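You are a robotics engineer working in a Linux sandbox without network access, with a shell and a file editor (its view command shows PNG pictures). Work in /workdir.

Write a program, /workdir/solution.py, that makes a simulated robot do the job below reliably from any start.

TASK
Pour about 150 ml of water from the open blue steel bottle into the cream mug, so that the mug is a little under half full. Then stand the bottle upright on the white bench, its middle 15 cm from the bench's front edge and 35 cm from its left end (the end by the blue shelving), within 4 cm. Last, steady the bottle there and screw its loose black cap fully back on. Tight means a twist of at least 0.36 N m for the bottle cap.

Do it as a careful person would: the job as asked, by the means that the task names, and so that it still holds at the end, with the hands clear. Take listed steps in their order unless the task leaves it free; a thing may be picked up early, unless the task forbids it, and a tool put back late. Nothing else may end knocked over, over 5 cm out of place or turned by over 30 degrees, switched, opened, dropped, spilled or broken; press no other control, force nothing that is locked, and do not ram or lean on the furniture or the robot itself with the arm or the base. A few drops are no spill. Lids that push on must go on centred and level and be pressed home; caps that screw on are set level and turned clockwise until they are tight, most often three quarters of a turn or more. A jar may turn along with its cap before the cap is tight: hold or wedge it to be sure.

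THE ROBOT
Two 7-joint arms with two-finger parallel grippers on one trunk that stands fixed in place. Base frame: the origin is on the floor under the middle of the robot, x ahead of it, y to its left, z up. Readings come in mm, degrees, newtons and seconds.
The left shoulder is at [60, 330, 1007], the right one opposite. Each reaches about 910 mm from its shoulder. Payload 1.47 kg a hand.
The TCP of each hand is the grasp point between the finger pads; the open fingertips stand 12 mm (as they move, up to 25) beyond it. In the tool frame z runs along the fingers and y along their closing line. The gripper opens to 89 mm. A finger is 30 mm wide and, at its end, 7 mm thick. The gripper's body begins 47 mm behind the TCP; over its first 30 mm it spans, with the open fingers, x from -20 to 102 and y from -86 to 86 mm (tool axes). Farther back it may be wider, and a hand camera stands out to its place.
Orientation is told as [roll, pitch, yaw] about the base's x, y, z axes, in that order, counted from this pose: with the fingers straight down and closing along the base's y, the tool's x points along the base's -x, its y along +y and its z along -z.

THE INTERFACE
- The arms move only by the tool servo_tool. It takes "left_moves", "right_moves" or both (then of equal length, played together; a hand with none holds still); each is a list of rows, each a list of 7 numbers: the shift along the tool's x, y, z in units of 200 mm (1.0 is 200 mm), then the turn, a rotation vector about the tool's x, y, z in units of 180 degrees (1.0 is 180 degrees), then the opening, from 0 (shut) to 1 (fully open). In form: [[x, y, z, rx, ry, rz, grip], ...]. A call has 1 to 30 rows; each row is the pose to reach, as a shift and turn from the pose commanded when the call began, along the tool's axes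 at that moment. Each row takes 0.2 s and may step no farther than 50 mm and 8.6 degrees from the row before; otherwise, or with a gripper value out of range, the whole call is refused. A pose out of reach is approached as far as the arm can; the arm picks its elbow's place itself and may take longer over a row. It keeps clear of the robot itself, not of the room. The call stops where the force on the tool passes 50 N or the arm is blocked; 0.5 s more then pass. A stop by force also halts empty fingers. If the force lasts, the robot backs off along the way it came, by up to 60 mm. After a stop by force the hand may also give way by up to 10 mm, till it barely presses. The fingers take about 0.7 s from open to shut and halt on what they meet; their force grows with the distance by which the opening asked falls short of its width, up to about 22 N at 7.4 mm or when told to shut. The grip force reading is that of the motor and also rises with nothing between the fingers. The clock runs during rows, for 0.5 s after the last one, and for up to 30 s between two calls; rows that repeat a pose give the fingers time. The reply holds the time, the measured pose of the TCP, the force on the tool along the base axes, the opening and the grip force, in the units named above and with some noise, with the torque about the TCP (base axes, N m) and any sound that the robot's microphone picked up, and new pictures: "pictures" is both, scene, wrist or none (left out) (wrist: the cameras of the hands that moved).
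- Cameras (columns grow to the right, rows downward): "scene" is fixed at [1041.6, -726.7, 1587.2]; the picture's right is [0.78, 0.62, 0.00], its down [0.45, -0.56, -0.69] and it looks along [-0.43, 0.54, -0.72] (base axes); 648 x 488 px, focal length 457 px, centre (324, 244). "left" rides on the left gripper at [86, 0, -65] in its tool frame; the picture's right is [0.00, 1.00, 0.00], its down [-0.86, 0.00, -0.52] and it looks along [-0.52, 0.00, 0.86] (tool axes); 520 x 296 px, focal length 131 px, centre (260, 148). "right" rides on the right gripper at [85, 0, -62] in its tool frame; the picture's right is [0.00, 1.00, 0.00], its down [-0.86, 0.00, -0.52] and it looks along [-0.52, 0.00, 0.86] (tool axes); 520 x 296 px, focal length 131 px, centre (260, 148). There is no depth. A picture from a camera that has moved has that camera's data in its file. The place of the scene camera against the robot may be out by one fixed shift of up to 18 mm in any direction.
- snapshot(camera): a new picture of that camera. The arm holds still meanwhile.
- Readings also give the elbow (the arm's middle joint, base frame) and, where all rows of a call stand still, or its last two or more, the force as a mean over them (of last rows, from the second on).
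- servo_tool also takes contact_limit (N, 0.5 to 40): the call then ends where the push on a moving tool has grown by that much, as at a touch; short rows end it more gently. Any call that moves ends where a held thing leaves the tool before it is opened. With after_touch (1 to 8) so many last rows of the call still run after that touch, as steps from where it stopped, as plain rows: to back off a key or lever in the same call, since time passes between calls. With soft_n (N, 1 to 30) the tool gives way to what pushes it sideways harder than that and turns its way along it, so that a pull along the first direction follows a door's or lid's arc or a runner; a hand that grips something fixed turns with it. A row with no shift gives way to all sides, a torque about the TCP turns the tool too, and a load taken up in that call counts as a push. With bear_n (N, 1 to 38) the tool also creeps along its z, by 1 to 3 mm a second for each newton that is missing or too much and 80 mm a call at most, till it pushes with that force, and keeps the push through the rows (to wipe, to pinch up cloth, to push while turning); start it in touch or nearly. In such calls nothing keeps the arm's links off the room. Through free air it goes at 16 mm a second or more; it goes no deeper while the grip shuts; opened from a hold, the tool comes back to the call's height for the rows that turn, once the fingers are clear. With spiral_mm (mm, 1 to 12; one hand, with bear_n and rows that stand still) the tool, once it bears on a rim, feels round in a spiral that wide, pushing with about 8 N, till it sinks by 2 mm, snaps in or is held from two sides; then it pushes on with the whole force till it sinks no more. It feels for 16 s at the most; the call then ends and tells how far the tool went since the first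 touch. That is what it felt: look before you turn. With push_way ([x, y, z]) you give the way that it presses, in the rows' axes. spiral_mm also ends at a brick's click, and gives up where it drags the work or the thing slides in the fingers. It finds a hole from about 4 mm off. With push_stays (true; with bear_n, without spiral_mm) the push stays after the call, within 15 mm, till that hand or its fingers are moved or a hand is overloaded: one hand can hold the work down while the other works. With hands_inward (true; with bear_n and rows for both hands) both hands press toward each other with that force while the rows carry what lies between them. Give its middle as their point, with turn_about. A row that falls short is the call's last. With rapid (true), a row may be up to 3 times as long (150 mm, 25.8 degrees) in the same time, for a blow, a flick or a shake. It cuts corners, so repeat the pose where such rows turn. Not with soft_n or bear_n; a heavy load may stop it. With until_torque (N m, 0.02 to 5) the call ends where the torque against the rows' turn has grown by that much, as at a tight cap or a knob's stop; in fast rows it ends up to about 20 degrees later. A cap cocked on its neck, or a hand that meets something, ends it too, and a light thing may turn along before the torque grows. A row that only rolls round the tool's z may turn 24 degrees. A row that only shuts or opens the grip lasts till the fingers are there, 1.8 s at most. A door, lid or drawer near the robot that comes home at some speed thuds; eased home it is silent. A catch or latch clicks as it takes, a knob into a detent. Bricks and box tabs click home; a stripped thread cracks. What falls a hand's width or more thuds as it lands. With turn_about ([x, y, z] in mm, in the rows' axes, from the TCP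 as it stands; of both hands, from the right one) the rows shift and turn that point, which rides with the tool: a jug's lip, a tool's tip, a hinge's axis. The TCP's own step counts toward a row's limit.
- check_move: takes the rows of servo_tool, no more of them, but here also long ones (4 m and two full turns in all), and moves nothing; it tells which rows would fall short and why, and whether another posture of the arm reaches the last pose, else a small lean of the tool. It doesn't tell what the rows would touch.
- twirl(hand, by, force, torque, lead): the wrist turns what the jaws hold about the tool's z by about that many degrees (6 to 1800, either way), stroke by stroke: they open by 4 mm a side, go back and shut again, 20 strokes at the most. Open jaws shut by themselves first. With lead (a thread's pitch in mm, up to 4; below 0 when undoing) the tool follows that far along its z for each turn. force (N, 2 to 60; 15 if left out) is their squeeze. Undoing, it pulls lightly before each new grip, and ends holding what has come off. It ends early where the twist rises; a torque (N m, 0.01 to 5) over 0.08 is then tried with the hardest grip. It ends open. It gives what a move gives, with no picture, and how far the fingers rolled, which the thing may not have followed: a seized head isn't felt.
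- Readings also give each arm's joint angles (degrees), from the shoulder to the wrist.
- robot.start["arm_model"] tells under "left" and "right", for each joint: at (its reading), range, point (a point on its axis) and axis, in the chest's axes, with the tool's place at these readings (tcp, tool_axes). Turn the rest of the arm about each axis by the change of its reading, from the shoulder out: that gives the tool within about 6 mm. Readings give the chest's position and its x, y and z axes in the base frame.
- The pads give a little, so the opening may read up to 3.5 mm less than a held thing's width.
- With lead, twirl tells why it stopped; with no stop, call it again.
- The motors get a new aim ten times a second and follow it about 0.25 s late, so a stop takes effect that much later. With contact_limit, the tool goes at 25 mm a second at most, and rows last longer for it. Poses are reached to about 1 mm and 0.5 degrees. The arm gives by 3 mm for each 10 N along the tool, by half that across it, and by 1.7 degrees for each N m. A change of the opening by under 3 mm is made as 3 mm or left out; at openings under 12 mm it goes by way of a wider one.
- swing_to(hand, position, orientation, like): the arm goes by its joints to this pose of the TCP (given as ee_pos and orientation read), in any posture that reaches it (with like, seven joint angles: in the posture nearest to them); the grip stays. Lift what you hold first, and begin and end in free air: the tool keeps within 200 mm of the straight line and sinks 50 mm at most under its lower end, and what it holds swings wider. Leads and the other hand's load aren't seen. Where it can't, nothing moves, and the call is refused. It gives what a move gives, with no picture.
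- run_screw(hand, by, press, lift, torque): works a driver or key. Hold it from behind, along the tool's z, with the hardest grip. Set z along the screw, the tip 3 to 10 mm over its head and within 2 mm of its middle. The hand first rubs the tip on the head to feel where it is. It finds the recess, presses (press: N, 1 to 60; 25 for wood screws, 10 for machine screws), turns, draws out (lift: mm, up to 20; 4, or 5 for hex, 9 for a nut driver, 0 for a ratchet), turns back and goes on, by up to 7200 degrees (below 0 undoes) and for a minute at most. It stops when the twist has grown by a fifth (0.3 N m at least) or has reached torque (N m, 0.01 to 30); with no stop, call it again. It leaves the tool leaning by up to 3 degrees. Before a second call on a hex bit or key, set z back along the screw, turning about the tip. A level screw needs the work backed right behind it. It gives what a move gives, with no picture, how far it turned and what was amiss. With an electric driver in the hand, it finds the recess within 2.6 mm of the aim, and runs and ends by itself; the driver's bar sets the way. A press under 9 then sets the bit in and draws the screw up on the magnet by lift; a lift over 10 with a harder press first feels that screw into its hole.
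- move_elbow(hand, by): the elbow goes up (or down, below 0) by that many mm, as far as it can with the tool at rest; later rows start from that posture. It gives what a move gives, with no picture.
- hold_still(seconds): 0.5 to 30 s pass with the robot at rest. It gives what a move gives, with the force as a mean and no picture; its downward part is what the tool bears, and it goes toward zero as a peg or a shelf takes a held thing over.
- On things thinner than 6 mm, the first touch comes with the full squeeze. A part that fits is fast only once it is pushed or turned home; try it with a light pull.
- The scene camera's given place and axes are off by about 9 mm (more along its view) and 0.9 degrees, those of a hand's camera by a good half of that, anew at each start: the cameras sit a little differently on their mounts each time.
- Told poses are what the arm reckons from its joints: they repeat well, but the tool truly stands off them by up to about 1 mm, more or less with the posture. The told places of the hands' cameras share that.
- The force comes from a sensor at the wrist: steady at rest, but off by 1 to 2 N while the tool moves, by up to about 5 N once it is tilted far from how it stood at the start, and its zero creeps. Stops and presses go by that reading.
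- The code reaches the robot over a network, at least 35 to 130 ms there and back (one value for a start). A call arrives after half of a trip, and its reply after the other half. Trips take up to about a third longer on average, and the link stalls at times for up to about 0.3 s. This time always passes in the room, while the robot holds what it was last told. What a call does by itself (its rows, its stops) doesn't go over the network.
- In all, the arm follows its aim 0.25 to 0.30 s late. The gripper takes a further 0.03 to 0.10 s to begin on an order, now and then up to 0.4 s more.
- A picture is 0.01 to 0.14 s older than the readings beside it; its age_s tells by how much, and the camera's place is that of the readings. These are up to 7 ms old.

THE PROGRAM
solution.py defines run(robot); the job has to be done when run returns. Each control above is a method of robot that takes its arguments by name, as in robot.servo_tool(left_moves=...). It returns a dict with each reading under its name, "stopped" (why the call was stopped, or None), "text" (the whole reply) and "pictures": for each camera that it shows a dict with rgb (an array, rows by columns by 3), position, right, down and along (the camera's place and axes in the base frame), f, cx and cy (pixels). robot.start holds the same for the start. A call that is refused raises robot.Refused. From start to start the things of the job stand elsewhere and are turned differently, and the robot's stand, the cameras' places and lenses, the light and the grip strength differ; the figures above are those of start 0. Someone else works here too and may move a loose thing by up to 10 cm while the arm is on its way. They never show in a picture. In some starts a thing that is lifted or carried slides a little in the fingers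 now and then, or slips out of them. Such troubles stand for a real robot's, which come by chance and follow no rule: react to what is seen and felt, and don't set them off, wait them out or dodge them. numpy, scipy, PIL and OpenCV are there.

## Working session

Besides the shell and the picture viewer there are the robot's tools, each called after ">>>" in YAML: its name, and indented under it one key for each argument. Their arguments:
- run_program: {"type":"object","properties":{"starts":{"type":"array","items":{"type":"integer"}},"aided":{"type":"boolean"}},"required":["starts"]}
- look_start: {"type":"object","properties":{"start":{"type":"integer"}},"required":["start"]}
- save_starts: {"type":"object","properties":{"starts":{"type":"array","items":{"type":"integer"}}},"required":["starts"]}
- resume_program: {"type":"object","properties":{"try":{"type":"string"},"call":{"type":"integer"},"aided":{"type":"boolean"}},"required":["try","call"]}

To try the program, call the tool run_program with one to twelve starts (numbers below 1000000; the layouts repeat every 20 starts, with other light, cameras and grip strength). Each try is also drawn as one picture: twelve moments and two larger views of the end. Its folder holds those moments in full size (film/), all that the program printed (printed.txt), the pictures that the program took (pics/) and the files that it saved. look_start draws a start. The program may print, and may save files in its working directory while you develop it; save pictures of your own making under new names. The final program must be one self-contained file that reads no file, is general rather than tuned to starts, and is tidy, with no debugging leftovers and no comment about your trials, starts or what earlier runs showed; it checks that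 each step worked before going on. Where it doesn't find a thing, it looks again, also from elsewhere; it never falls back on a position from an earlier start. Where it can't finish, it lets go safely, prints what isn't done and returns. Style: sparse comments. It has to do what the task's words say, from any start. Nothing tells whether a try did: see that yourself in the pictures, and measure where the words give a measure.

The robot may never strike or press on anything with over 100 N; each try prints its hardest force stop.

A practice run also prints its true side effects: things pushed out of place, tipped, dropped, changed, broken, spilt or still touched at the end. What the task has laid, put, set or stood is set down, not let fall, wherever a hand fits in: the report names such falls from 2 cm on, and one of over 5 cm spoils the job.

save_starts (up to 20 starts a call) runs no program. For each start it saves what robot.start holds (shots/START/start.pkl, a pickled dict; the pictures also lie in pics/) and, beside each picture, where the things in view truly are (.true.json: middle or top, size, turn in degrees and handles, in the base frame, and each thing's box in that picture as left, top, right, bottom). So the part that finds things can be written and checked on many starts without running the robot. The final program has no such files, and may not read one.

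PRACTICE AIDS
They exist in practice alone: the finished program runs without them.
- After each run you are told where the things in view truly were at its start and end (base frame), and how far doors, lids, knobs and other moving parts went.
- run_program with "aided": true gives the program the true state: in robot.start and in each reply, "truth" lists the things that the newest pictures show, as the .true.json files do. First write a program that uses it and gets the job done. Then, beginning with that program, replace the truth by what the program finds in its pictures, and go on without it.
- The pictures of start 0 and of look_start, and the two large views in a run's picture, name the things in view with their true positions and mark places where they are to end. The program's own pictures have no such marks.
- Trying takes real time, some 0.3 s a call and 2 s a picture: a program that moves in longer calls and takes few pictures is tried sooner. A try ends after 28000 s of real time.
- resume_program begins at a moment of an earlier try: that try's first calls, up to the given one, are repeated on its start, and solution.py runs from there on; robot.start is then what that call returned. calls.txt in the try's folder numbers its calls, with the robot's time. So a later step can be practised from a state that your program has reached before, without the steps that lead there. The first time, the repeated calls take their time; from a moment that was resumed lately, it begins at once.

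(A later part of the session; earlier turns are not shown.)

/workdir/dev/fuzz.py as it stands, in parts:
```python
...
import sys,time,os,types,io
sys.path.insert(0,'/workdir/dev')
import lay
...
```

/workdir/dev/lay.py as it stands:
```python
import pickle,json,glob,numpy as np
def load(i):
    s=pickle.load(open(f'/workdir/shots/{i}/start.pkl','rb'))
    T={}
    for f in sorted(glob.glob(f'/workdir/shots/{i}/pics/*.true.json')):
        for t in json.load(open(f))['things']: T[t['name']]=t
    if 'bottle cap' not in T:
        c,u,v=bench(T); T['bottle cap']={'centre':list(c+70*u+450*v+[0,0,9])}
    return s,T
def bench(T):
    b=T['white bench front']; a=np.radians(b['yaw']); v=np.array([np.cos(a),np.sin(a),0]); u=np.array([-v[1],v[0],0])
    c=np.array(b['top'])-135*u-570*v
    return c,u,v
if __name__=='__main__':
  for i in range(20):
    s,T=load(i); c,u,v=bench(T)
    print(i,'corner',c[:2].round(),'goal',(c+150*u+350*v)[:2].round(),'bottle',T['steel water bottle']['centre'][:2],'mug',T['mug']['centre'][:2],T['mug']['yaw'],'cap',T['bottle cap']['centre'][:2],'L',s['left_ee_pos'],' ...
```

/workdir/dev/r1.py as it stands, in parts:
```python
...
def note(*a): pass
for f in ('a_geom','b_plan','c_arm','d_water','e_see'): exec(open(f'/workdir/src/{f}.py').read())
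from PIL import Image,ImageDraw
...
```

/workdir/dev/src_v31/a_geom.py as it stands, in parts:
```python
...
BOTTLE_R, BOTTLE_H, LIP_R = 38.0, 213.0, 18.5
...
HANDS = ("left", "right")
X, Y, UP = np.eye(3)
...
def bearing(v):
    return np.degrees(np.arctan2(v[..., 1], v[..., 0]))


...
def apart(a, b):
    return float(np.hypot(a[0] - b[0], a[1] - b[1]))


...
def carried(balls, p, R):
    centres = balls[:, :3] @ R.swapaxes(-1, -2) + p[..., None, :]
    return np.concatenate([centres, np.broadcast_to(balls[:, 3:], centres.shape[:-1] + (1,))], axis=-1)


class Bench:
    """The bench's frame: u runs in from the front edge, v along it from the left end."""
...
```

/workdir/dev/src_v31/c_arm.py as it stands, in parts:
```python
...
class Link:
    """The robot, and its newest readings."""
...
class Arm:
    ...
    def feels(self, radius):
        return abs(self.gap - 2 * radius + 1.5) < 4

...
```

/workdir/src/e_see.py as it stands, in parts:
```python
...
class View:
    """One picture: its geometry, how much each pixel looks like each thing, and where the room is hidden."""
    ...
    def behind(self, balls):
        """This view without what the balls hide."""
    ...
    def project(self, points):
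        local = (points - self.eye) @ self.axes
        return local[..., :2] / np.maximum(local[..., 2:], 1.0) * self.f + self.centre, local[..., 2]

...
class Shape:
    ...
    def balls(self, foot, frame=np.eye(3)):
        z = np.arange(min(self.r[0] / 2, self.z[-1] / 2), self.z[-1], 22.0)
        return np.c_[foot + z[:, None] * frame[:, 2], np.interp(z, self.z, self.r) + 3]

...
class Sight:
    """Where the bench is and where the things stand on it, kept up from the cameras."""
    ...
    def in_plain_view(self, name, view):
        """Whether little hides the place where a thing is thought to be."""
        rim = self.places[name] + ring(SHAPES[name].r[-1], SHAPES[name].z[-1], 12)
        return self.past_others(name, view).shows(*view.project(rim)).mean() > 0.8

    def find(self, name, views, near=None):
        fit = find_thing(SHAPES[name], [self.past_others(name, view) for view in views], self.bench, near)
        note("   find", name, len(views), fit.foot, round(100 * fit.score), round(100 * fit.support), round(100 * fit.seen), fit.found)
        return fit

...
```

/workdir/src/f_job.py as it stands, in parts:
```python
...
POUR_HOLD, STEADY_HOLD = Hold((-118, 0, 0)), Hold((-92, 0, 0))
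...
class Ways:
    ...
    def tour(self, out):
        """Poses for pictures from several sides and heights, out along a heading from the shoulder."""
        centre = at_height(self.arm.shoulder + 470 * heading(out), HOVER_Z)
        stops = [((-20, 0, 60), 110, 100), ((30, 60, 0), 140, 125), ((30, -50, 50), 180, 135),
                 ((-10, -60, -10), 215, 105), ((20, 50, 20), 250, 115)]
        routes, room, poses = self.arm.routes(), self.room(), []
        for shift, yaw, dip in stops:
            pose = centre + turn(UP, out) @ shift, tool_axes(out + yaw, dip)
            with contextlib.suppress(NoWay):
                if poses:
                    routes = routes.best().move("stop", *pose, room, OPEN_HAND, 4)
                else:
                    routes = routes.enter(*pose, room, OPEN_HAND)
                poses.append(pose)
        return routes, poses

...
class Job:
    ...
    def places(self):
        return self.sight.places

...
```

```bash
cd /workdir/dev; cat > r2.py <<'E'
import sys,glob,pickle,types
sys.path.insert(0,'/workdir/dev')
import lay
def note(*a): pass
for f in ('a_geom','b_plan','c_arm','d_water','e_see','f_job'): exec(open(f'/workdir/src/{f}.py').read())
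np.set_printoptions(precision=0,suppress=True)
st,T=lay.load(0)
def entries(p):
    with open(p,'rb') as f:
        while True:
            try: yield pickle.load(f)
            except EOFError: return
tot=dict(n=0,old=0,new=0,checked=0,missed=0)
for d in sorted(sum((glob.glob(f'/workdir/runs/{b}_*/log.pkl') for b in sys.argv[1:]),[])):
    n=int(d.split('start')[1].split('/')[0]); _,T=lay.load(n%20); c,u,v=lay.bench(T)
    link=Link(types.SimpleNamespace(start=st)); arms=[Arm(link,h) for h in HANDS]; S=Sight(link,arms); S.bench=Bench(c,float(bearing(u)))
    for e in entries(d):
        if 'scene' not in e['pictures'] or not np.any(e['mounts']['scene']): continue
        link.last=e['state']; S.places=dict(e['places']); S.cameras['scene'].mount=e['mounts']['scene']
        view=View(e['pictures']['scene'],S.cameras['scene'],np.vstack([a.balls() for a in arms]))
        load=[carried(POUR_HOLD.balls,a.p,a.R)+(0,0,0,15) for a in arms if a.feels(BOTTLE_R) and 'bottle' not in S.places]
        v2=view.behind(load[0]) if load else view
        for name in ('mug','cap'):
            if name not in S.places: continue
            tot['n']+=1
            f=S.find(name,[view],S.places[name]); sure=lambda f:f.found and f.score>.5 and f.seen>.6
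            if sure(f) and apart(f.foot,S.places[name])>20: tot['old']+=1; print('OLD',d[14:-8],name,e['state']['time'],f.foot,S.places[name],round(f.score,2),round(f.support,2),flush=True)
            f=S.find(name,[v2],S.places[name]); plain=S.in_plain_view(name,v2)
            if sure(f) and apart(f.foot,S.places[name])>20: tot['new']+=plain; print('MASKED',plain,d[14:-8],name,e['state']['time'],f.foot,S.places[name],round(f.score,2),round(f.support,2),flush=True)
            if plain:
                tot['checked']+=1
                if not sure(f): tot['missed']+=1; print('unsure',d[14:-8],name,e['state']['time'],f.foot,S.places[name],round(f.score,2),round(f.support,2),round(f.seen,2),flush=True)
print(tot)
E
ls /workdir/runs | cut -c1-3 | uniq -c | tail -14; ls /workdir/runs/0[23]*/log.pkl | cut -d/ -f4 | cut -c1-3 | uniq -c; (OMP_NUM_THREADS=1 python3 r2.py 034 030 029 > r2a.txt 2>&1 &) ; OMP_NUM_THREADS=1 timeout 560 python3 r2.py 028 027 026 025 > r2b.txt 2>&1; cat r2a.txt r2b.txt
```

```text
     12 021
     12 022
      6 023
      1 024
      8 025
     12 026
     12 027
     12 028
     12 029
     12 030
     10 031
     12 032
     12 033
      2 034
     12 021
     12 022
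      6 023
      8 025
     12 026
     12 027
     12 028
     12 029
     12 030
     10 031
      2 034
unsure 029_start5022 mug 97.7 [ 540. -195.  760.] [ 541. -193.  760.] 0.49 0.48 1.0
unsure 029_start5022 mug 198.4 [ 540. -195.  760.] [ 540. -193.  760.] 0.43 0.43 1.0
unsure 029_start5022 mug 201.5 [ 540. -195.  760.] [ 540. -193.  760.] 0.45 0.4 1.0
unsure 029_start5022 mug 220.1 [ 540. -195.  760.] [ 540. -193.  760.] 0.44 0.43 1.0
unsure 029_start5022 mug 256.1 [ 540. -195.  760.] [ 540. -193.  760.] 0.42 0.42 1.0
unsure 029_start5029 mug 52.9 [ 699. -424.  760.] [ 700. -425.  760.] 0.47 0.37 1.0
unsure 029_start5029 mug 90.7 [ 698. -425.  760.] [ 700. -425.  760.] 0.49 0.48 1.0
unsure 029_start5029 mug 183.5 [ 699. -423.  760.] [ 702. -424.  760.] 0.44 0.39 1.0
unsure 029_start5029 mug 187.1 [ 699. -423.  760.] [ 702. -424.  760.] 0.45 0.38 1.0
unsure 029_start5029 mug 190.5 [ 700. -423.  760.] [ 702. -424.  760.] 0.44 0.4 1.0
unsure 029_start5029 mug 193.9 [ 699. -423.  760.] [ 702. -424.  760.] 0.43 0.4 1.0
unsure 029_start5029 mug 214.8 [ 700. -423.  760.] [ 702. -424.  760.] 0.44 0.4 1.0
unsure 029_start5029 mug 248.7 [ 699. -423.  760.] [ 702. -424.  760.] 0.43 0.38 1.0
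unsure 029_start5033 cap 61.1 [520.  49. 760.] [520.  49. 760.] 0.38 1.0 1.0
unsure 030_start6002 mug 146.7 [ 536. -189.  760.] [ 540. -194.  760.] 0.5 0.56 1.0
unsure 030_start6002 mug 251.1 [ 536. -189.  760.] [ 540. -193.  760.] 0.49 0.55 1.0
unsure 030_start6002 mug 405.4 [ 536. -189.  760.] [ 540. -193.  760.] 0.45 0.46 1.0
unsure 030_start6002 mug 408.5 [ 536. -189.  760.] [ 540. -193.  760.] 0.45 0.48 1.0
unsure 030_start6002 mug 426.8 [ 536. -189.  760.] [ 540. -193.  760.] 0.45 0.47 1.0
unsure 030_start6002 mug 462.6 [ 536. -189.  760.] [ 540. -193.  760.] 0.46 0.48 1.0
OLD 034_start327412 cap 199.0 [658. 229. 760.] [570. 100. 760.] 0.78 0.77
OLD 034_start549674 cap 98.2 [572. 150. 760.] [570. 101. 760.] 0.64 0.78
{'n': 340, 'old': 2, 'new': 0, 'checked': 269, 'missed': 20}
unsure 025_start3001 mug 55.2 [ 656. -432.  760.] [ 665. -433.  760.] 0.49 0.37 1.0
unsure 025_start3001 mug 134.0 [ 656. -432.  760.] [ 665. -433.  760.] 0.49 0.37 1.0
unsure 025_start3001 mug 178.1 [ 656. -432.  760.] [ 665. -433.  760.] 0.49 0.38 1.0
unsure 025_start3014 mug 57.5 [597. -21. 760.] [598. -20. 760.] 0.49 0.55 1.0
OLD 025_start3014 mug 134.3 [639.  19. 760.] [598. -20. 760.] 0.54 0.59
MASKED True 025_start3014 mug 134.3 [639.  19. 760.] [598. -20. 760.] 0.54 0.59
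unsure 025_start3018 mug 44.9 [ 697. -310.  760.] [ 691. -304.  760.] 0.32 0.59 1.0
unsure 025_start3018 mug 118.2 [ 692. -310.  760.] [ 691. -304.  760.] 0.44 0.47 1.0
unsure 025_start3018 mug 159.6 [ 691. -310.  760.] [ 691. -304.  760.] 0.43 0.51 1.0
unsure 026_start4001 mug 190.8 [ 666. -431.  760.] [ 662. -431.  760.] 0.47 0.37 1.0
unsure 026_start4001 mug 194.9 [ 667. -431.  760.] [ 662. -431.  760.] 0.48 0.37 1.0
unsure 026_start4001 mug 198.1 [ 667. -431.  760.] [ 662. -431.  760.] 0.49 0.37 1.0
unsure 026_start4001 mug 222.2 [ 666. -431.  760.] [ 662. -431.  760.] 0.49 0.36 1.0
unsure 026_start4001 mug 258.8 [ 667. -431.  760.] [ 662. -431.  760.] 0.49 0.38 1.0
unsure 026_start4002 mug 59.6 [ 540. -193.  760.] [ 540. -193.  760.] 0.49 0.53 1.0
unsure 026_start4002 mug 91.6 [ 540. -193.  760.] [ 540. -193.  760.] 0.49 0.52 1.0
unsure 026_start4002 mug 94.0 [ 540. -193.  760.] [ 540. -193.  760.] 0.49 0.55 1.0
unsure 026_start4002 mug 184.0 [ 540. -193.  760.] [ 539. -192.  760.] 0.45 0.49 1.0
unsure 026_start4002 mug 186.9 [ 540. -193.  760.] [ 539. -192.  760.] 0.45 0.49 1.0
unsure 026_start4002 mug 204.8 [ 540. -193.  760.] [ 539. -192.  760.] 0.45 0.47 1.0
unsure 026_start4002 mug 240.3 [ 540. -193.  760.] [ 539. -192.  760.] 0.45 0.47 1.0
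unsure 026_start4009 mug 193.9 [ 701. -431.  760.] [ 702. -425.  760.] 0.5 0.42 1.0
unsure 026_start4009 mug 197.7 [ 700. -430.  760.] [ 702. -425.  760.] 0.5 0.43 1.0
unsure 026_start4009 mug 201.2 [ 700. -430.  760.] [ 702. -425.  760.] 0.5 0.43 1.0
unsure 026_start4009 mug 352.2 [ 700. -430.  760.] [ 701. -427.  760.] 0.49 0.41 1.0
unsure 026_start4009 mug 447.6 [ 700. -430.  760.] [ 701. -427.  760.] 0.48 0.43 1.0
unsure 026_start4009 mug 497.8 [ 700. -430.  760.] [ 701. -427.  760.] 0.49 0.45 1.0
unsure 027_start5002 mug 63.9 [ 541. -193.  760.] [ 540. -193.  760.] 0.5 0.46 1.0
unsure 027_start5002 cap 98.8 [519. 101. 760.] [519. 100. 760.] 0.49 0.97 0.71
unsure 027_start5002 mug 101.4 [ 541. -193.  760.] [ 540. -193.  760.] 0.49 0.43 1.0
unsure 027_start5002 mug 202.2 [ 541. -193.  760.] [ 539. -193.  760.] 0.48 0.34 1.0
unsure 027_start5002 mug 205.2 [ 541. -193.  760.] [ 539. -193.  760.] 0.49 0.34 1.0
unsure 027_start5002 mug 223.4 [ 541. -193.  760.] [ 544. -266.  760.] 0.47 0.34 1.0
unsure 027_start5002 mug 261.4 [ 540. -192.  760.] [ 544. -266.  760.] 0.49 0.43 1.0
unsure 027_start5002 mug 322.2 [ 541. -193.  760.] [ 540. -193.  760.] 0.49 0.35 1.0
unsure 027_start5002 mug 353.1 [ 541. -193.  760.] [ 540. -193.  760.] 0.48 0.33 1.0
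OLD 027_start5003 mug 99.2 [ 646. -161.  760.] [ 603. -215.  760.] 0.64 0.68
MASKED True 027_start5003 mug 99.2 [ 645. -161.  760.] [ 603. -215.  760.] 0.59 0.77
OLD 027_start5003 cap 228.2 [572. 100. 760.] [652. 111. 760.] 0.8 1.0
MASKED True 027_start5003 cap 228.2 [572. 100. 760.] [652. 111. 760.] 0.8 1.0
OLD 027_start5006 cap 213.3 [562.  53. 760.] [553. -37. 760.] 0.8 1.0
MASKED True 027_start5006 cap 213.3 [562.  53. 760.] [553. -37. 760.] 0.8 1.0
unsure 027_start5010 mug 345.9 [ 663. -208.  760.] [ 661. -206.  760.] 0.49 0.55 1.0
unsure 027_start5010 mug 498.2 [ 663. -208.  760.] [ 662. -207.  760.] 0.5 0.55 1.0
unsure 028_start3001 mug 58.6 [ 656. -432.  760.] [ 663. -432.  760.] 0.49 0.38 1.0
unsure 028_start3001 mug 91.8 [ 656. -432.  760.] [ 663. -432.  760.] 0.49 0.37 1.0
unsure 028_start3001 mug 94.6 [ 656. -432.  760.] [ 663. -432.  760.] 0.48 0.38 1.0
unsure 028_start3001 mug 112.5 [ 656. -432.  760.] [ 663. -432.  760.] 0.49 0.38 1.0
unsure 028_start3001 mug 145.0 [ 656. -432.  760.] [ 663. -432.  760.] 0.49 0.39 1.0
unsure 028_start3001 mug 227.3 [ 656. -433.  760.] [ 663. -433.  760.] 0.49 0.4 1.0
unsure 028_start3001 mug 238.3 [ 656. -432.  760.] [ 663. -433.  760.] 0.49 0.38 1.0
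unsure 028_start3001 mug 387.4 [ 656. -432.  760.] [ 663. -431.  760.] 0.49 0.4 1.0
unsure 028_start3001 mug 520.5 [ 656. -432.  760.] [ 663. -431.  760.] 0.49 0.4 1.0
unsure 028_start3008 cap 730.0 [539. 217. 760.] [541. 216. 760.] 0.47 0.99 0.75
{'n': 713, 'old': 4, 'new': np.int64(4), 'checked': 583, 'missed': 46}
```

```bash
cd /workdir/dev; cat /workdir/runs/025_start3014/printed.txt; grep -n -E "FAULT|SETBACK" /workdir/runs/025_start3014/notes.txt; cat > r3.py <<'E'
import sys
src=open('/workdir/dev/r2.py').read().split('tot=dict')[0]; exec(src)
from PIL import Image,ImageDraw
d='/workdir/runs/025_start3014/log.pkl'; _,T=lay.load(14); c,u,v=lay.bench(T)
link=Link(types.SimpleNamespace(start=st)); arms=[Arm(link,h) for h in HANDS]; S=Sight(link,arms); S.bench=Bench(c,float(bearing(u)))
tiles=[]
for e in entries(d):
    if 'scene' not in e['pictures'] or not np.any(e['mounts']['scene']): continue
    link.last=e['state']; S.places=dict(e['places']); S.cameras['scene'].mount=e['mounts']['scene']
    view=View(e['pictures']['scene'],S.cameras['scene'],np.vstack([a.balls() for a in arms]))
    f=S.find('mug',[view],S.places['mug']); print(e['state']['time'],e['tag'],S.places,f.foot,round(f.score,2),round(f.support,2),e['known'].get('mug',{}).get('centre'))
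    if len(tiles)<4:
        im=Image.fromarray(view.raw); (a,b),_=view.project(np.array([f.foot+50*UP,S.places['mug']+50*UP])); D=ImageDraw.Draw(im)
        D.ellipse([*(a-3),*(a+3)],outline='red'); D.ellipse([*(b-3),*(b+3)],outline='lime'); tiles.append(im.crop((*(b-80),*(b+80))).resize((400,400)))
I=Image.new('RGB',(400*len(tiles),400))
for i,t in enumerate(tiles): I.paste(t,(400*i,0))
I.save('fail3.png')
E
python3 r3.py
```

```text
moved the cap lay upside down
True 130
moved the mug has moved
False 134
moved the cap lay upside down
True 209
57.5 watch {'bottle': array([574., 232., 760.]), 'mug': array([598., -20., 760.]), 'cap': array([569., 100., 760.])} [597. -21. 760.] 0.49 0.55 [613.0, -12.0, 807.0]
134.3 watch {'bottle': array([574., 232., 760.]), 'mug': array([598., -20., 760.]), 'cap': array([ 559., -169.,  760.])} [639.  19. 760.] 0.54 0.59 [655.0, 27.0, 807.0]
137.5 watch {'bottle': array([574., 232., 760.]), 'mug': array([639.,  19., 760.]), 'cap': array([ 559., -169.,  760.])} [639.  19. 760.] 0.55 0.6 [655.0, 27.0, 807.0]
```

View /workdir/dev/fail3.png

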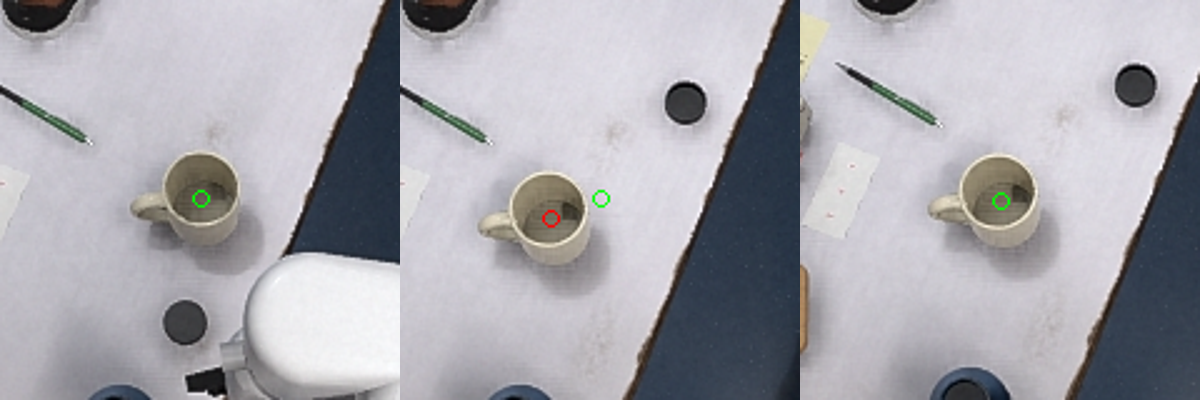

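```bash
cd /workdir/dev; ls /workdir/runs/025_start3014/ /workdir/runs/025_start3014/film; cat > r4.py <<'E'
import sys
src=open('/workdir/dev/r2.py').read().split('tot=dict')[0]; exec(src)
d='/workdir/runs/025_start3014/log.pkl'
for e in entries(d):
    s=e['state']; m=[t for t in e['truth'] if t['name']=='mug']
    if s['time']>50 and s['time']<150: print(s['time'],e['tag'],list(e['pictures']),m and (m[0]['centre'],m[0]['yaw']),np.array(s['left_ee_pos']),np.array(s['right_ee_pos']))
E
python3 r4.py; awk '{print}' /workdir/runs/025_start3014/trace.txt | sed -n 38,95p | cut -c1-220
```

```text
/workdir/runs/025_start3014/:
calls.txt
film
film.png
log.pkl
notes.txt
pics
printed.txt
solution.py
trace.txt

/workdir/runs/025_start3014/film:
00_0s.png
01_17s.png
02_30s.png
03_48s.png
04_67s.png
05_86s.png
06_98s.png
07_120s.png
08_138s.png
09_164s.png
10_186s.png
11_209s.png
57.5 watch ['scene'] ([613.0, -12.0, 807.0], 31.0) [ 442.  157. 1100.] [ 361. -450. 1177.]
60.0 take_cap ['left'] ([613.0, -12.0, 807.0], 31.0) [ 569.  100. 1025.] [ 361. -450. 1177.]
67.2 take_cap ['left'] ([655.0, 27.0, 807.0], 30.0) [571. 100. 892.] [ 361. -450. 1177.]
70.9 take_cap ['left'] ([655.0, 27.0, 807.0], 30.0) [569.  99. 827.] [ 361. -450. 1177.]
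76.3 take_cap ['left'] ([655.0, 27.0, 807.0], 30.0) [570. 101. 816.] [ 361. -450. 1177.]
134.3 watch ['scene'] ([655.0, 27.0, 807.0], 30.0) [ 360.  450. 1176.] [ 435. -210. 1100.]
137.5 watch ['scene'] ([655.0, 27.0, 807.0], 30.0) [ 360.  450. 1176.] [ 434. -208. 1099.]
140.1 take_cap ['right'] ([655.0, 27.0, 807.0], 30.0) [ 360.  450. 1176.] [ 559. -169. 1024.]
146.5 take_cap ['right'] ([655.0, 27.0, 807.0], 30.0) [ 360.  450. 1176.] [ 560. -170.  892.]
servo_tool {} 52.5 ('l', [358.5, 450.2, 1176.6], [-0.3, 0.1, -0.1], 88.8) ('r', [360.2, -450.6, 1177.1], [0.0, 0.0, 0.0], 88.8)  
servo_tool {} 54.2 ('l', [358.5, 450.2, 1176.6], [-0.3, 0.1, -0.1], 67.0) ('r', [360.1, -450.7, 1177.1], [0.0, -0.1, -0.2], 88.8)  
swing_to {'hand': 'left'} 56.6 ('l', [441.1, 158.6, 1100.0], [-0.3, 0.0, 0.2], 67.0) ('r', [360.6, -450.4, 1176.9], [0.2, 0.0, -0.3], 88.8)  
servo_tool {} 57.5 ('l', [442.5, 157.0, 1099.9], [-0.1, -0.2, 0.1], 67.0) ('r', [360.6, -450.5, 1176.9], [0.2, 0.1, -0.2], 88.8)  
snapshot {'camera': 'scene'} None ('l', None, None, None) ('r', None, None, None)  
servo_tool {} 60.0 ('l', [569.2, 100.2, 1024.6], [-0.2, 0.1, -0.2], 67.0) ('r', [360.6, -450.5, 1176.9], [0.2, -0.2, -0.2], 88.8)  
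snapshot {'camera': 'left'} None ('l', None, None, None) ('r', None, None, None)  
servo_tool {'contact_limit': 6} 67.2 ('l', [571.0, 100.1, 892.4], [-0.3, 0.0, 0.1], 67.0) ('r', [360.6, -450.5, 1176.9], [0.1, 0.0, -0.2], 88.8)  
snapshot {'camera': 'left'} None ('l', None, None, None) ('r', None, None, None)  
servo_tool {'contact_limit': 6} 70.9 ('l', [569.2, 99.0, 827.1], [0.1, 0.0, 0.3], 67.0) ('r', [360.6, -450.5, 1176.9], [0.1, 0.0, -0.1], 88.8)  
snapshot {'camera': 'left'} None ('l', None, None, None) ('r', None, None, None)  
servo_tool {'contact_limit': 6} 73.5 ('l', [570.6, 100.4, 786.0], [-0.3, 0.0, 0.2], 67.0) ('r', [360.6, -450.5, 1176.9], [0.1, -0.2, -0.1], 88.8)  
servo_tool {} 75.0 ('l', [570.6, 100.2, 786.2], [-0.1, 0.1, 0.0], 44.8) ('r', [360.6, -450.5, 1176.9], [0.2, -0.1, -0.2], 88.8)  
servo_tool {} 76.3 ('l', [570.5, 100.9, 815.6], [-0.1, 0.0, -0.4], 44.8) ('r', [360.6, -450.5, 1176.9], [0.1, -0.2, -0.1], 88.8)  
snapshot {'camera': 'left'} None ('l', None, None, None) ('r', None, None, None)  
servo_tool {} 78.0 ('l', [569.1, 99.7, 891.8], [0.0, 0.0, -0.2], 44.8) ('r', [360.6, -450.5, 1176.9], [0.2, -0.1, -0.2], 88.8)  
servo_tool {} 79.9 ('l', [569.1, 100.2, 1025.4], [0.1, -0.1, -0.4], 44.8) ('r', [360.6, -450.4, 1176.9], [0.1, -0.1, -0.2], 88.8)  
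servo_tool {} 84.8 ('l', [579.2, -0.8, 1099.2], [-0.1, 0.3, -0.1], 44.8) ('r', [360.6, -450.5, 1176.9], [0.1, -0.2, -0.2], 88.8)  
servo_tool {} 86.3 ('l', [579.2, -0.9, 1099.2], [-0.1, 0.3, -0.1], 44.8) ('r', [360.6, -450.5, 1176.9], [0.0, -0.2, -0.2], 67.0)  
swing_to {'hand': 'right'} 87.9 ('l', [579.1, -0.8, 1099.2], [0.0, 0.1, -0.1], 44.8) ('r', [320.3, -308.8, 1180.1], [0.1, -0.1, -0.4], 67.0)  
swing_to {'hand': 'right'} 89.4 ('l', [579.3, -0.7, 1099.1], [0.3, 0.4, -0.1], 44.8) ('r', [335.9, -180.5, 1170.1], [0.4, 0.2, -0.5], 67.0)  
swing_to {'hand': 'right'} 90.9 ('l', [580.1, -0.1, 1099.3], [0.1, 0.5, -0.3], 44.8) ('r', [428.0, -103.8, 1150.7], [0.8, 0.0, -0.8], 67.0)  
swing_to {'hand': 'right'} 92.4 ('l', [579.8, -0.4, 1099.5], [0.1, 0.4, -0.1], 44.8) ('r', [580.2, -128.6, 1098.8], [0.3, -0.8, -0.2], 67.0)  
servo_tool {} 93.3 ('l', [579.4, -0.6, 1099.2], [0.1, 0.5, -0.2], 44.8) ('r', [579.8, -127.9, 1100.3], [0.6, -0.8, -0.2], 67.0)  
servo_tool {'contact_limit': 6} 97.8 ('l', [579.5, -0.6, 1099.2], [0.1, 0.6, -0.3], 44.8) ('r', [579.6, -35.8, 1099.7], [0.5, -0.8, -0.2], 67.0)  
servo_tool {} 99.3 ('l', [579.6, -0.4, 1099.3], [0.7, 0.6, 0.2], 44.8) ('r', [579.8, -35.9, 1099.4], [-0.1, -1.0, -0.2], 45.5)  
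servo_tool {} 100.5 ('l', [579.6, -0.5, 1099.3], [0.2, 0.3, 0.0], 66.2) ('r', [579.9, -35.9, 1099.6], [0.5, -0.8, -0.2], 45.5)  
servo_tool {} 102.8 ('l', [579.1, 89.1, 1100.0], [0.0, 0.2, 0.1], 66.2) ('r', [579.9, -35.9, 1099.7], [0.5, -0.8, -0.2], 45.5)  
swing_to {'hand': 'left'} 104.6 ('l', [498.4, 136.8, 1075.3], [0.0, 0.1, 0.1], 66.2) ('r', [579.9, -35.8, 1099.6], [0.6, -0.8, -0.1], 45.5)  
swing_to {'hand': 'left'} 106.3 ('l', [430.5, 269.8, 1128.7], [-0.1, 0.4, 0.0], 66.2) ('r', [579.9, -35.6, 1099.5], [0.6, -0.7, 0.0], 45.5)  
swing_to {'hand': 'left'} 108.2 ('l', [359.9, 449.7, 1177.3], [-0.1, 0.1, 0.1], 66.2) ('r', [579.8, -35.6, 1099.6], [0.7, -0.6, 0.0], 45.5)  
servo_tool {} 109.0 ('l', [360.1, 449.7, 1177.3], [-0.3, 0.3, 0.1], 66.2) ('r', [579.9, -36.0, 1099.7], [0.7, -0.7, -0.1], 45.5)  
servo_tool {} 113.8 ('l', [360.0, 449.7, 1176.3], [-0.1, 0.0, 0.1], 66.2) ('r', [558.9, -168.8, 1025.7], [0.0, 0.0, -0.2], 45.5)  
servo_tool {} 115.7 ('l', [360.0, 449.6, 1176.3], [-0.1, 0.1, 0.1], 66.2) ('r', [558.1, -168.5, 890.0], [0.0, 0.2, 0.0], 45.5)  
servo_tool {'contact_limit': 6} 119.8 ('l', [360.0, 449.7, 1176.3], [0.0, 0.0, 0.0], 66.2) ('r', [559.2, -167.7, 807.2], [0.0, 0.0, -0.1], 45.5)  
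servo_tool {'contact_limit': 3} 122.8 ('l', [360.0, 449.7, 1176.3], [0.0, -0.1, 0.1], 66.2) ('r', [559.9, -167.8, 787.6], [0.4, 0.0, 0.1], 45.5) stopped in row 12 (right hand): the force on the tool changed by as much as
servo_tool {} 124.1 ('l', [360.0, 449.7, 1176.3], [0.0, 0.1, 0.2], 66.2) ('r', [559.9, -167.8, 787.6], [0.4, 0.2, 0.0], 67.0)  
servo_tool {} 125.8 ('l', [360.1, 449.7, 1176.3], [0.1, -0.1, 0.1], 66.2) ('r', [559.5, -168.8, 891.9], [0.1, 0.2, 0.0], 66.2)  
servo_tool {} 127.7 ('l', [360.1, 449.7, 1176.3], [0.1, 0.0, 0.1], 66.2) ('r', [558.7, -169.2, 1024.1], [0.1, -0.1, -0.3], 66.2)  
servo_tool {} 128.6 ('l', [360.0, 449.7, 1176.3], [0.0, -0.1, 0.2], 66.2) ('r', [558.7, -168.7, 1025.2], [0.0, 0.0, -0.1], 67.0)  
servo_tool {} 130.1 ('l', [360.1, 449.6, 1176.3], [0.0, -0.1, 0.2], 66.2) ('r', [516.9, -183.1, 1099.6], [0.1, 0.2, 0.0], 66.2)  
servo_tool {} 132.1 ('l', [360.0, 449.7, 1176.3], [0.0, -0.1, 0.1], 66.2) ('r', [516.9, -183.1, 1100.0], [0.2, 0.0, -0.1], 66.2)  
swing_to {'hand': 'right'} 133.4 ('l', [360.1, 449.4, 1176.3], [0.1, -0.1, -0.1], 66.2) ('r', [434.4, -208.7, 1100.2], [0.0, 0.2, -0.1], 66.2)  
servo_tool {} 134.3 ('l', [360.0, 449.7, 1176.3], [0.2, -0.1, -0.1], 66.2) ('r', [434.8, -209.8, 1100.4], [-0.1, 0.0, -0.2], 66.2)  
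snapshot {'camera': 'scene'} None ('l', None, None, None) ('r', None, None, None)  
servo_tool {} 136.6 ('l', [360.0, 449.7, 1176.3], [0.2, -0.1, 0.0], 66.2) ('r', [434.8, -209.7, 1100.4], [0.0, 0.2, -0.1], 66.2)  
servo_tool {} 137.5 ('l', [360.0, 449.6, 1176.3], [0.2, -0.1, -0.1], 66.2) ('r', [434.4, -208.5, 1099.0], [-0.2, 0.0, -0.1], 66.2)  
snapshot {'camera': 'scene'} None ('l', None, None, None) ('r', None, None, None)  
servo_tool {} 140.1 ('l', [360.0, 449.7, 1176.3], [0.0, -0.2, -0.1], 66.2) ('r', [558.9, -169.1, 1024.2], [0.1, 0.1, -0.5], 66.2)  
snapshot {'camera': 'right'} None ('l', None, None, None) ('r', None, None, None)  
servo_tool {'contact_limit': 6} 146.5 ('l', [360.0, 449.6, 1176.4], [-0.1, -0.2, -0.2], 66.2) ('r', [560.1, -169.6, 891.9], [0.1, 0.0, 0.0], 66.2)  
snapshot {'camera': 'right'} None ('l', None, None, None) ('r', None, None, None)  
servo_tool {'contact_limit': 6} 150.1 ('l', [360.1, 449.7, 1176.3], [-0.1, -0.1, -0.2], 66.2) ('r', [560.5, -168.0, 826.1], [0.0, 0.0, -0.3], 66.2)  
snapshot {'camera': 'right'} None ('l', None, None, None) ('r', None, None, None)  
servo_tool {'contact_limit': 6} 152.7 ('l', [360.0, 449.7, 1176.3], [-0.1, 0.0, -0.1], 66.2) ('r', [560.6, -168.1, 787.1], [0.1, 0.1, -0.2], 66.2)  
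servo_tool {} 154.2 ('l', [360.0, 449.7, 1176.3], [-0.1, -0.1, -0.1], 66.2) ('r', [560.5, -168.0, 787.0], [0.0, 0.1, -0.1], 45.5)  
servo_tool {} 155.5 ('l', [360.0, 449.6, 1176.3], [-0.2, -0.1, -0.1], 66.2) ('r', [560.9, -168.2, 817.5], [0.1, 0.1, -0.2], 45.5)  
snapshot {'camera': 'right'} None ('l', None, None, None) ('r', None, None, None)  
```

```bash
cd /workdir/dev; ls -d /workdir/runs/*3014; cat > r5.py <<'E'
import sys,glob,pickle,numpy as np
def entries(p):
    with open(p,'rb') as f:
        while True:
            try: yield pickle.load(f)
            except EOFError: return
n=0
for d in sorted(glob.glob('/workdir/runs/*/log.pkl')):
    last=None; close=1e9; any_=False
    try:
      for e in entries(d):
        if not isinstance(e,dict) or 'truth' not in e or 'state' not in e: break
        T=e['truth'] if isinstance(e['truth'],list) else list(e['truth'].values())
        m=[t for t in T if t['name']=='mug']
        if not m: continue
        any_=True; s=e['state']; c=np.array(m[0]['centre'])
        if last is not None and np.linalg.norm(c-last[0])>5: print(d[14:-8],'MOVED',last,c,s['time'],e['tag'])
        last=(c,s['time'])
    except Exception as x: print(d,x)
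    n+=any_
print(n)
E
python3 r5.py; cat > r6.py <<'E'
import sys; sys.path.insert(0,'/workdir/dev')
import lay,numpy as np
for i in range(20):
    _,T=lay.load(i); P={k:np.array(T[k]['centre'])[:2] for k in ('steel water bottle','mug','bottle cap')}
    print(i,'bottle-mug %.0f cap-mug %.0f'%(np.linalg.norm(P['mug']-P['steel water bottle']),np.linalg.norm(P['mug']-P['bottle cap'])),end=' | ')
E
python3 r6.py
```

```text
/workdir/runs/023_start3014
/workdir/runs/025_start3014
025_start3014 MOVED (array([613., -12., 807.]), 60.0) [655.  27. 807.] 67.2 take_cap
90
0 bottle-mug 192 cap-mug 308 | 1 bottle-mug 312 cap-mug 494 | 2 bottle-mug 290 cap-mug 304 | 3 bottle-mug 152 cap-mug 288 | 4 bottle-mug 174 cap-mug 239 | 5 bottle-mug 236 cap-mug 229 | 6 bottle-mug 102 cap-mug 268 | 7 bottle-mug 240 cap-mug 146 | 8 bottle-mug 270 cap-mug 369 | 9 bottle-mug 296 cap-mug 548 | 10 bottle-mug 140 cap-mug 359 | 11 bottle-mug 187 cap-mug 336 | 12 bottle-mug 341 cap-mug 368 | 13 bottle-mug 125 cap-mug 228 | 14 bottle-mug 246 cap-mug 120 | 15 bottle-mug 230 cap-mug 401 | 16 bottle-mug 454 cap-mug 578 | 17 bottle-mug 270 cap-mug 227 | 18 bottle-mug 159 cap-mug 367 | 19 bottle-mug 408 cap-mug 414 | 
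```

```bash
cd /workdir/dev; cat /workdir/runs/023_start3014/printed.txt; sed -i 's#d=.*log.pkl.$#d=sys.argv[1]#; s/if s\[.time.\]>50 and s\[.time.\]<150/if s["time"]>50/' r4.py; python3 r4.py /workdir/runs/023_start3014/log.pkl | cut -c1-170; grep -n "" /workdir/runs/025_start3014/notes.txt | sed -n 15,45p | cut -c1-150; cat /workdir/src/x_flip.py
```

```text
setback swing_to was refused: it found no way there; nothing moved
90 True 149
setback the left arm took another posture
90 True 247
120 False 303
65 False 353
57.7 watch ['scene'] ([613.0, -12.0, 807.0], 31.0) [ 442.  159. 1100.] [ 358. -451. 1177.]
60.1 take_cap ['left'] ([613.0, -12.0, 807.0], 31.0) [ 569.  100. 1025.] [ 358. -451. 1177.]
66.5 take_cap ['left'] ([613.0, -12.0, 807.0], 31.0) [570.  99. 891.] [ 358. -451. 1177.]
70.1 take_cap ['left'] ([613.0, -12.0, 807.0], 31.0) [570. 101. 827.] [ 358. -451. 1177.]
76.0 take_cap ['left'] ([613.0, -12.0, 807.0], 31.0) [569.  99. 817.] [ 358. -451. 1177.]
109.2 survey ['left'] ([613.0, -12.0, 807.0], 31.0) [ 499.  357. 1100.] [ 359. -451. 1176.]
118.5 survey ['left'] ([613.0, -12.0, 807.0], 31.0) [ 481.  171. 1160.] [ 359. -451. 1176.]
121.0 survey ['left'] ([613.0, -12.0, 807.0], 31.0) [ 549.  210. 1100.] [ 359. -451. 1176.]
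123.7 survey ['left'] ([613.0, -12.0, 807.0], 31.0) [ 511.  106. 1150.] [ 359. -451. 1176.]
126.6 survey ['left'] ([613.0, -12.0, 807.0], 31.0) [ 469.  112. 1090.] [ 359. -451. 1176.]
129.2 survey ['left'] ([613.0, -12.0, 807.0], 31.0) [ 536.  204. 1120.] [ 359. -451. 1176.]
132.0 survey ['right'] ([613.0, -12.0, 807.0], 31.0) [ 360.  450. 1177.] [ 359. -451. 1176.]
138.0 survey ['right'] ([613.0, -12.0, 807.0], 31.0) [ 361.  449. 1177.] [ 427.  -70. 1160.]
140.6 survey ['right'] ([613.0, -12.0, 807.0], 31.0) [ 361.  449. 1177.] [ 434.    7. 1100.]
143.2 survey ['right'] ([613.0, -12.0, 807.0], 31.0) [ 361.  450. 1177.] [ 497.  -83. 1150.]
146.2 survey ['right'] ([613.0, -12.0, 807.0], 31.0) [ 360.  449. 1177.] [ 471. -113. 1090.]
148.7 survey ['right'] ([613.0, -12.0, 807.0], 31.0) [ 361.  450. 1177.] [ 432.   -7. 1120.]
148.7 watch ['scene'] ([613.0, -12.0, 807.0], 31.0) [ 361.  450. 1177.] [ 432.   -7. 1120.]
160.9 watch ['scene'] ([613.0, -12.0, 807.0], 31.0) [ 499.  355. 1100.] [ 361. -450. 1177.]
163.7 take_cap ['left'] ([613.0, -12.0, 807.0], 31.0) [ 645.  366. 1025.] [ 361. -450. 1177.]
170.1 take_cap ['left'] ([613.0, -12.0, 807.0], 31.0) [646. 367. 892.] [ 361. -450. 1177.]
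173.7 take_cap ['left'] ([613.0, -12.0, 807.0], 31.0) [645. 367. 826.] [ 361. -450. 1177.]
179.0 take_cap ['left'] ([613.0, -12.0, 807.0], 31.0) [646. 368. 818.] [ 361. -450. 1177.]
213.0 survey ['left'] ([613.0, -12.0, 807.0], 31.0) [ 502.  357. 1100.] [ 361. -450. 1177.]
217.3 survey ['left'] ([613.0, -12.0, 807.0], 31.0) [ 481.  171. 1160.] [ 361. -450. 1177.]
219.8 survey ['left'] ([613.0, -12.0, 807.0], 31.0) [ 549.  209. 1101.] [ 360. -450. 1177.]
222.4 survey ['left'] ([613.0, -12.0, 807.0], 31.0) [ 510.  107. 1149.] [ 360. -450. 1177.]
225.3 survey ['left'] ([613.0, -12.0, 807.0], 31.0) [ 470.  111. 1091.] [ 360. -450. 1177.]
227.8 survey ['left'] ([613.0, -12.0, 807.0], 31.0) [ 536.  203. 1120.] [ 361. -450. 1177.]
230.6 survey ['right'] ([613.0, -12.0, 807.0], 31.0) [ 360.  449. 1177.] [ 361. -450. 1177.]
236.6 survey ['right'] ([613.0, -12.0, 807.0], 31.0) [ 360.  449. 1177.] [ 427.  -70. 1160.]
239.2 survey ['right'] ([613.0, -12.0, 807.0], 31.0) [ 360.  449. 1177.] [ 434.    7. 1100.]
242.1 survey ['right'] ([613.0, -12.0, 807.0], 31.0) [ 360.  449. 1177.] [ 498.  -82. 1150.]
244.9 survey ['right'] ([613.0, -12.0, 807.0], 31.0) [ 360.  449. 1177.] [ 470. -114. 1090.]
247.4 survey ['right'] ([613.0, -12.0, 807.0], 31.0) [ 360.  449. 1177.] [ 431.   -7. 1120.]
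247.4 watch ['scene'] ([613.0, -12.0, 807.0], 31.0) [ 360.  449. 1177.] [ 431.   -7. 1120.]
259.6 watch ['scene'] ([613.0, -12.0, 807.0], 31.0) [ 494.  357. 1101.] [ 360. -450. 1177.]
262.3 take_cap ['left'] ([613.0, -12.0, 807.0], 31.0) [ 638.  366. 1026.] [ 360. -450. 1177.]
268.5 take_cap ['left'] ([613.0, -12.0, 807.0], 31.0) [638. 365. 896.] [ 360. -450. 1177.]
272.1 take_cap ['left'] ([613.0, -12.0, 807.0], 31.0) [640. 366. 831.] [ 360. -450. 1177.]
308.7 watch ['scene'] ([613.0, -12.0, 807.0], 31.0) [ 500.  364. 1100.] [ 360. -450. 1177.]
311.5 take_cap ['left'] ([613.0, -12.0, 807.0], 31.0) [ 646.  374. 1024.] [ 360. -450. 1177.]
317.6 take_cap ['left'] ([613.0, -12.0, 807.0], 31.0) [646. 374. 896.] [ 360. -450. 1177.]
321.3 take_cap ['left'] ([613.0, -12.0, 807.0], 31.0) [647. 375. 831.] [ 360. -450. 1177.]
15:bench [500.04 551.4  760.  ] -0.06 97 [0.25 0.21 0.02]
16:   find bottle 12 [574.42 232.24 758.61] 56 84 953 True
17:   find mug 12 [597.75 -20.07 759.97] 68 61 1118 True
18:   find cap 12 [568.95 100.11 760.07] 85 100 1128 True
19:   find mug 1 [604.84 -34.37 760.  ] 53 59 100 True
20:   find cap 1 [576.64  85.92 760.  ] 80 100 100 True
21:   costs [('left', 0.13), ('right', 0.27)]
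22:   swung 3 18 1 2 [110.0, -58.0, -53.0, 100.0, -38.0, 105.0, -25.0] [108.0, -55.0, -54.0, 101.0, -35.0, 102.0, -27.0]
23:   swung 15 73 2 2 [87.0, -66.0, -38.0, 100.0, -46.0, 129.0, -10.0] [72.0, -56.0, -41.0, 102.0, -39.0, 119.0, -21.0]
24:cap left 0.13 [-59.82 -34.84  60.93 105.25  29.99  92.99 117.79] 90.0
25:   swung 2 7 1 1 [-60.0, -35.0, 61.0, 105.0, 30.0, 93.0, 118.0] [-58.0, -34.0, 60.0, 106.0, 29.0, 92.0, 119.0]
26:   find mug 1 [597.38 -20.5  760.  ] 49 55 100 True
27:   find cap 1 [569.63 100.25 760.  ] 75 100 64 True
28:   find cap 1 [570.18  99.64 759.98] 71 100 100 True
29:   find cap 1 [570.13  99.76 759.96] 74 99 100 True
30:   find cap 1 [570.28  99.78 759.9 ] 74 90 100 True
31:   held cap [-1.03  0.04 26.52] 76
32:meeting 0.08 300.0 0.0 0.0 0.26 90.0 [-1.03  0.04 26.52]
33:   swung 3 11 1 4 [60.0, -37.0, -39.0, 104.0, -6.0, 115.0, -9.0] [56.0, -36.0, -38.0, 104.0, -4.0, 115.0, -11.0]
34:   swung 2 4 2 4 [47.0, -18.0, -37.0, 105.0, 27.0, 111.0, 2.0] [45.0, -18.0, -35.0, 105.0, 28.0, 111.0, 2.0]
35:   swung 7 2 3 4 [35.0, 0.0, -34.0, 107.0, 60.0, 107.0, 14.0] [42.0, 0.0, -42.0, 107.0, 60.0, 107.0, 14.0]
36:   swung 1 2 4 4 [22.0, 19.0, -32.0, 108.0, 93.0, 103.0, 25.0] [22.0, 19.0, -32.0, 108.0, 93.0, 103.0, 25.0]
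37:   swung 2 10 1 3 [-97.0, -25.0, 83.0, 108.0, 69.0, 104.0, 101.0] [-97.0, -23.0, 84.0, 108.0, 68.0, 102.0, 101.0]
38:   swung 3 8 2 3 [-61.0, -25.0, 42.0, 108.0, 35.0, 102.0, 84.0] [-58.0, -24.0, 40.0, 108.0, 34.0, 101.0, 85.0]
39:   swung 0 0 3 3 [-24.0, -26.0, 2.0, 107.0, 1.0, 99.0, 67.0] [-24.0, -26.0, 2.0, 107.0, 1.0, 99.0, 68.0]
40:   costs [('left', 1.34), ('right', 0.09)]
41:cap right 0.09 [ 51.   -18.53 -27.16 111.53  -8.37  85.13  85.77] 90.0
42:   swung 0 1 1 1 [51.0, -19.0, -27.0, 112.0, -8.0, 85.0, 86.0] [51.0, -19.0, -27.0, 112.0, -8.0, 85.0, 86.0]
43:   find mug 1 [638.72  19.04 759.99] 54 58 100 True
44:   find cap 1 [ 560.21 -166.55  760.  ] 80 100 100 True
45:   costs [('left', 1.34), ('right', 0.06)]


def run(robot):
    job = Job(robot)
    job.survey()
    for flip in (True, False, True):
        globals()["upside_down"] = lambda view, foot: flip
        try:
            arm, plan = job.choose_arm(lambda ways: ways.to_cap([job.places["cap"]], (90,)).choice())
            job.take_cap(arm, plan)
            job.put_cap_down(arm)
        except Moved as e:
            print("moved", e)
        except Setback as e:
            print("setback", e)
            with contextlib.suppress(Setback):
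                job.empty_hands()
            job.survey()
        print(flip, round(job.link.last["time"]))
        if "cap" not in job.places:
            break
```

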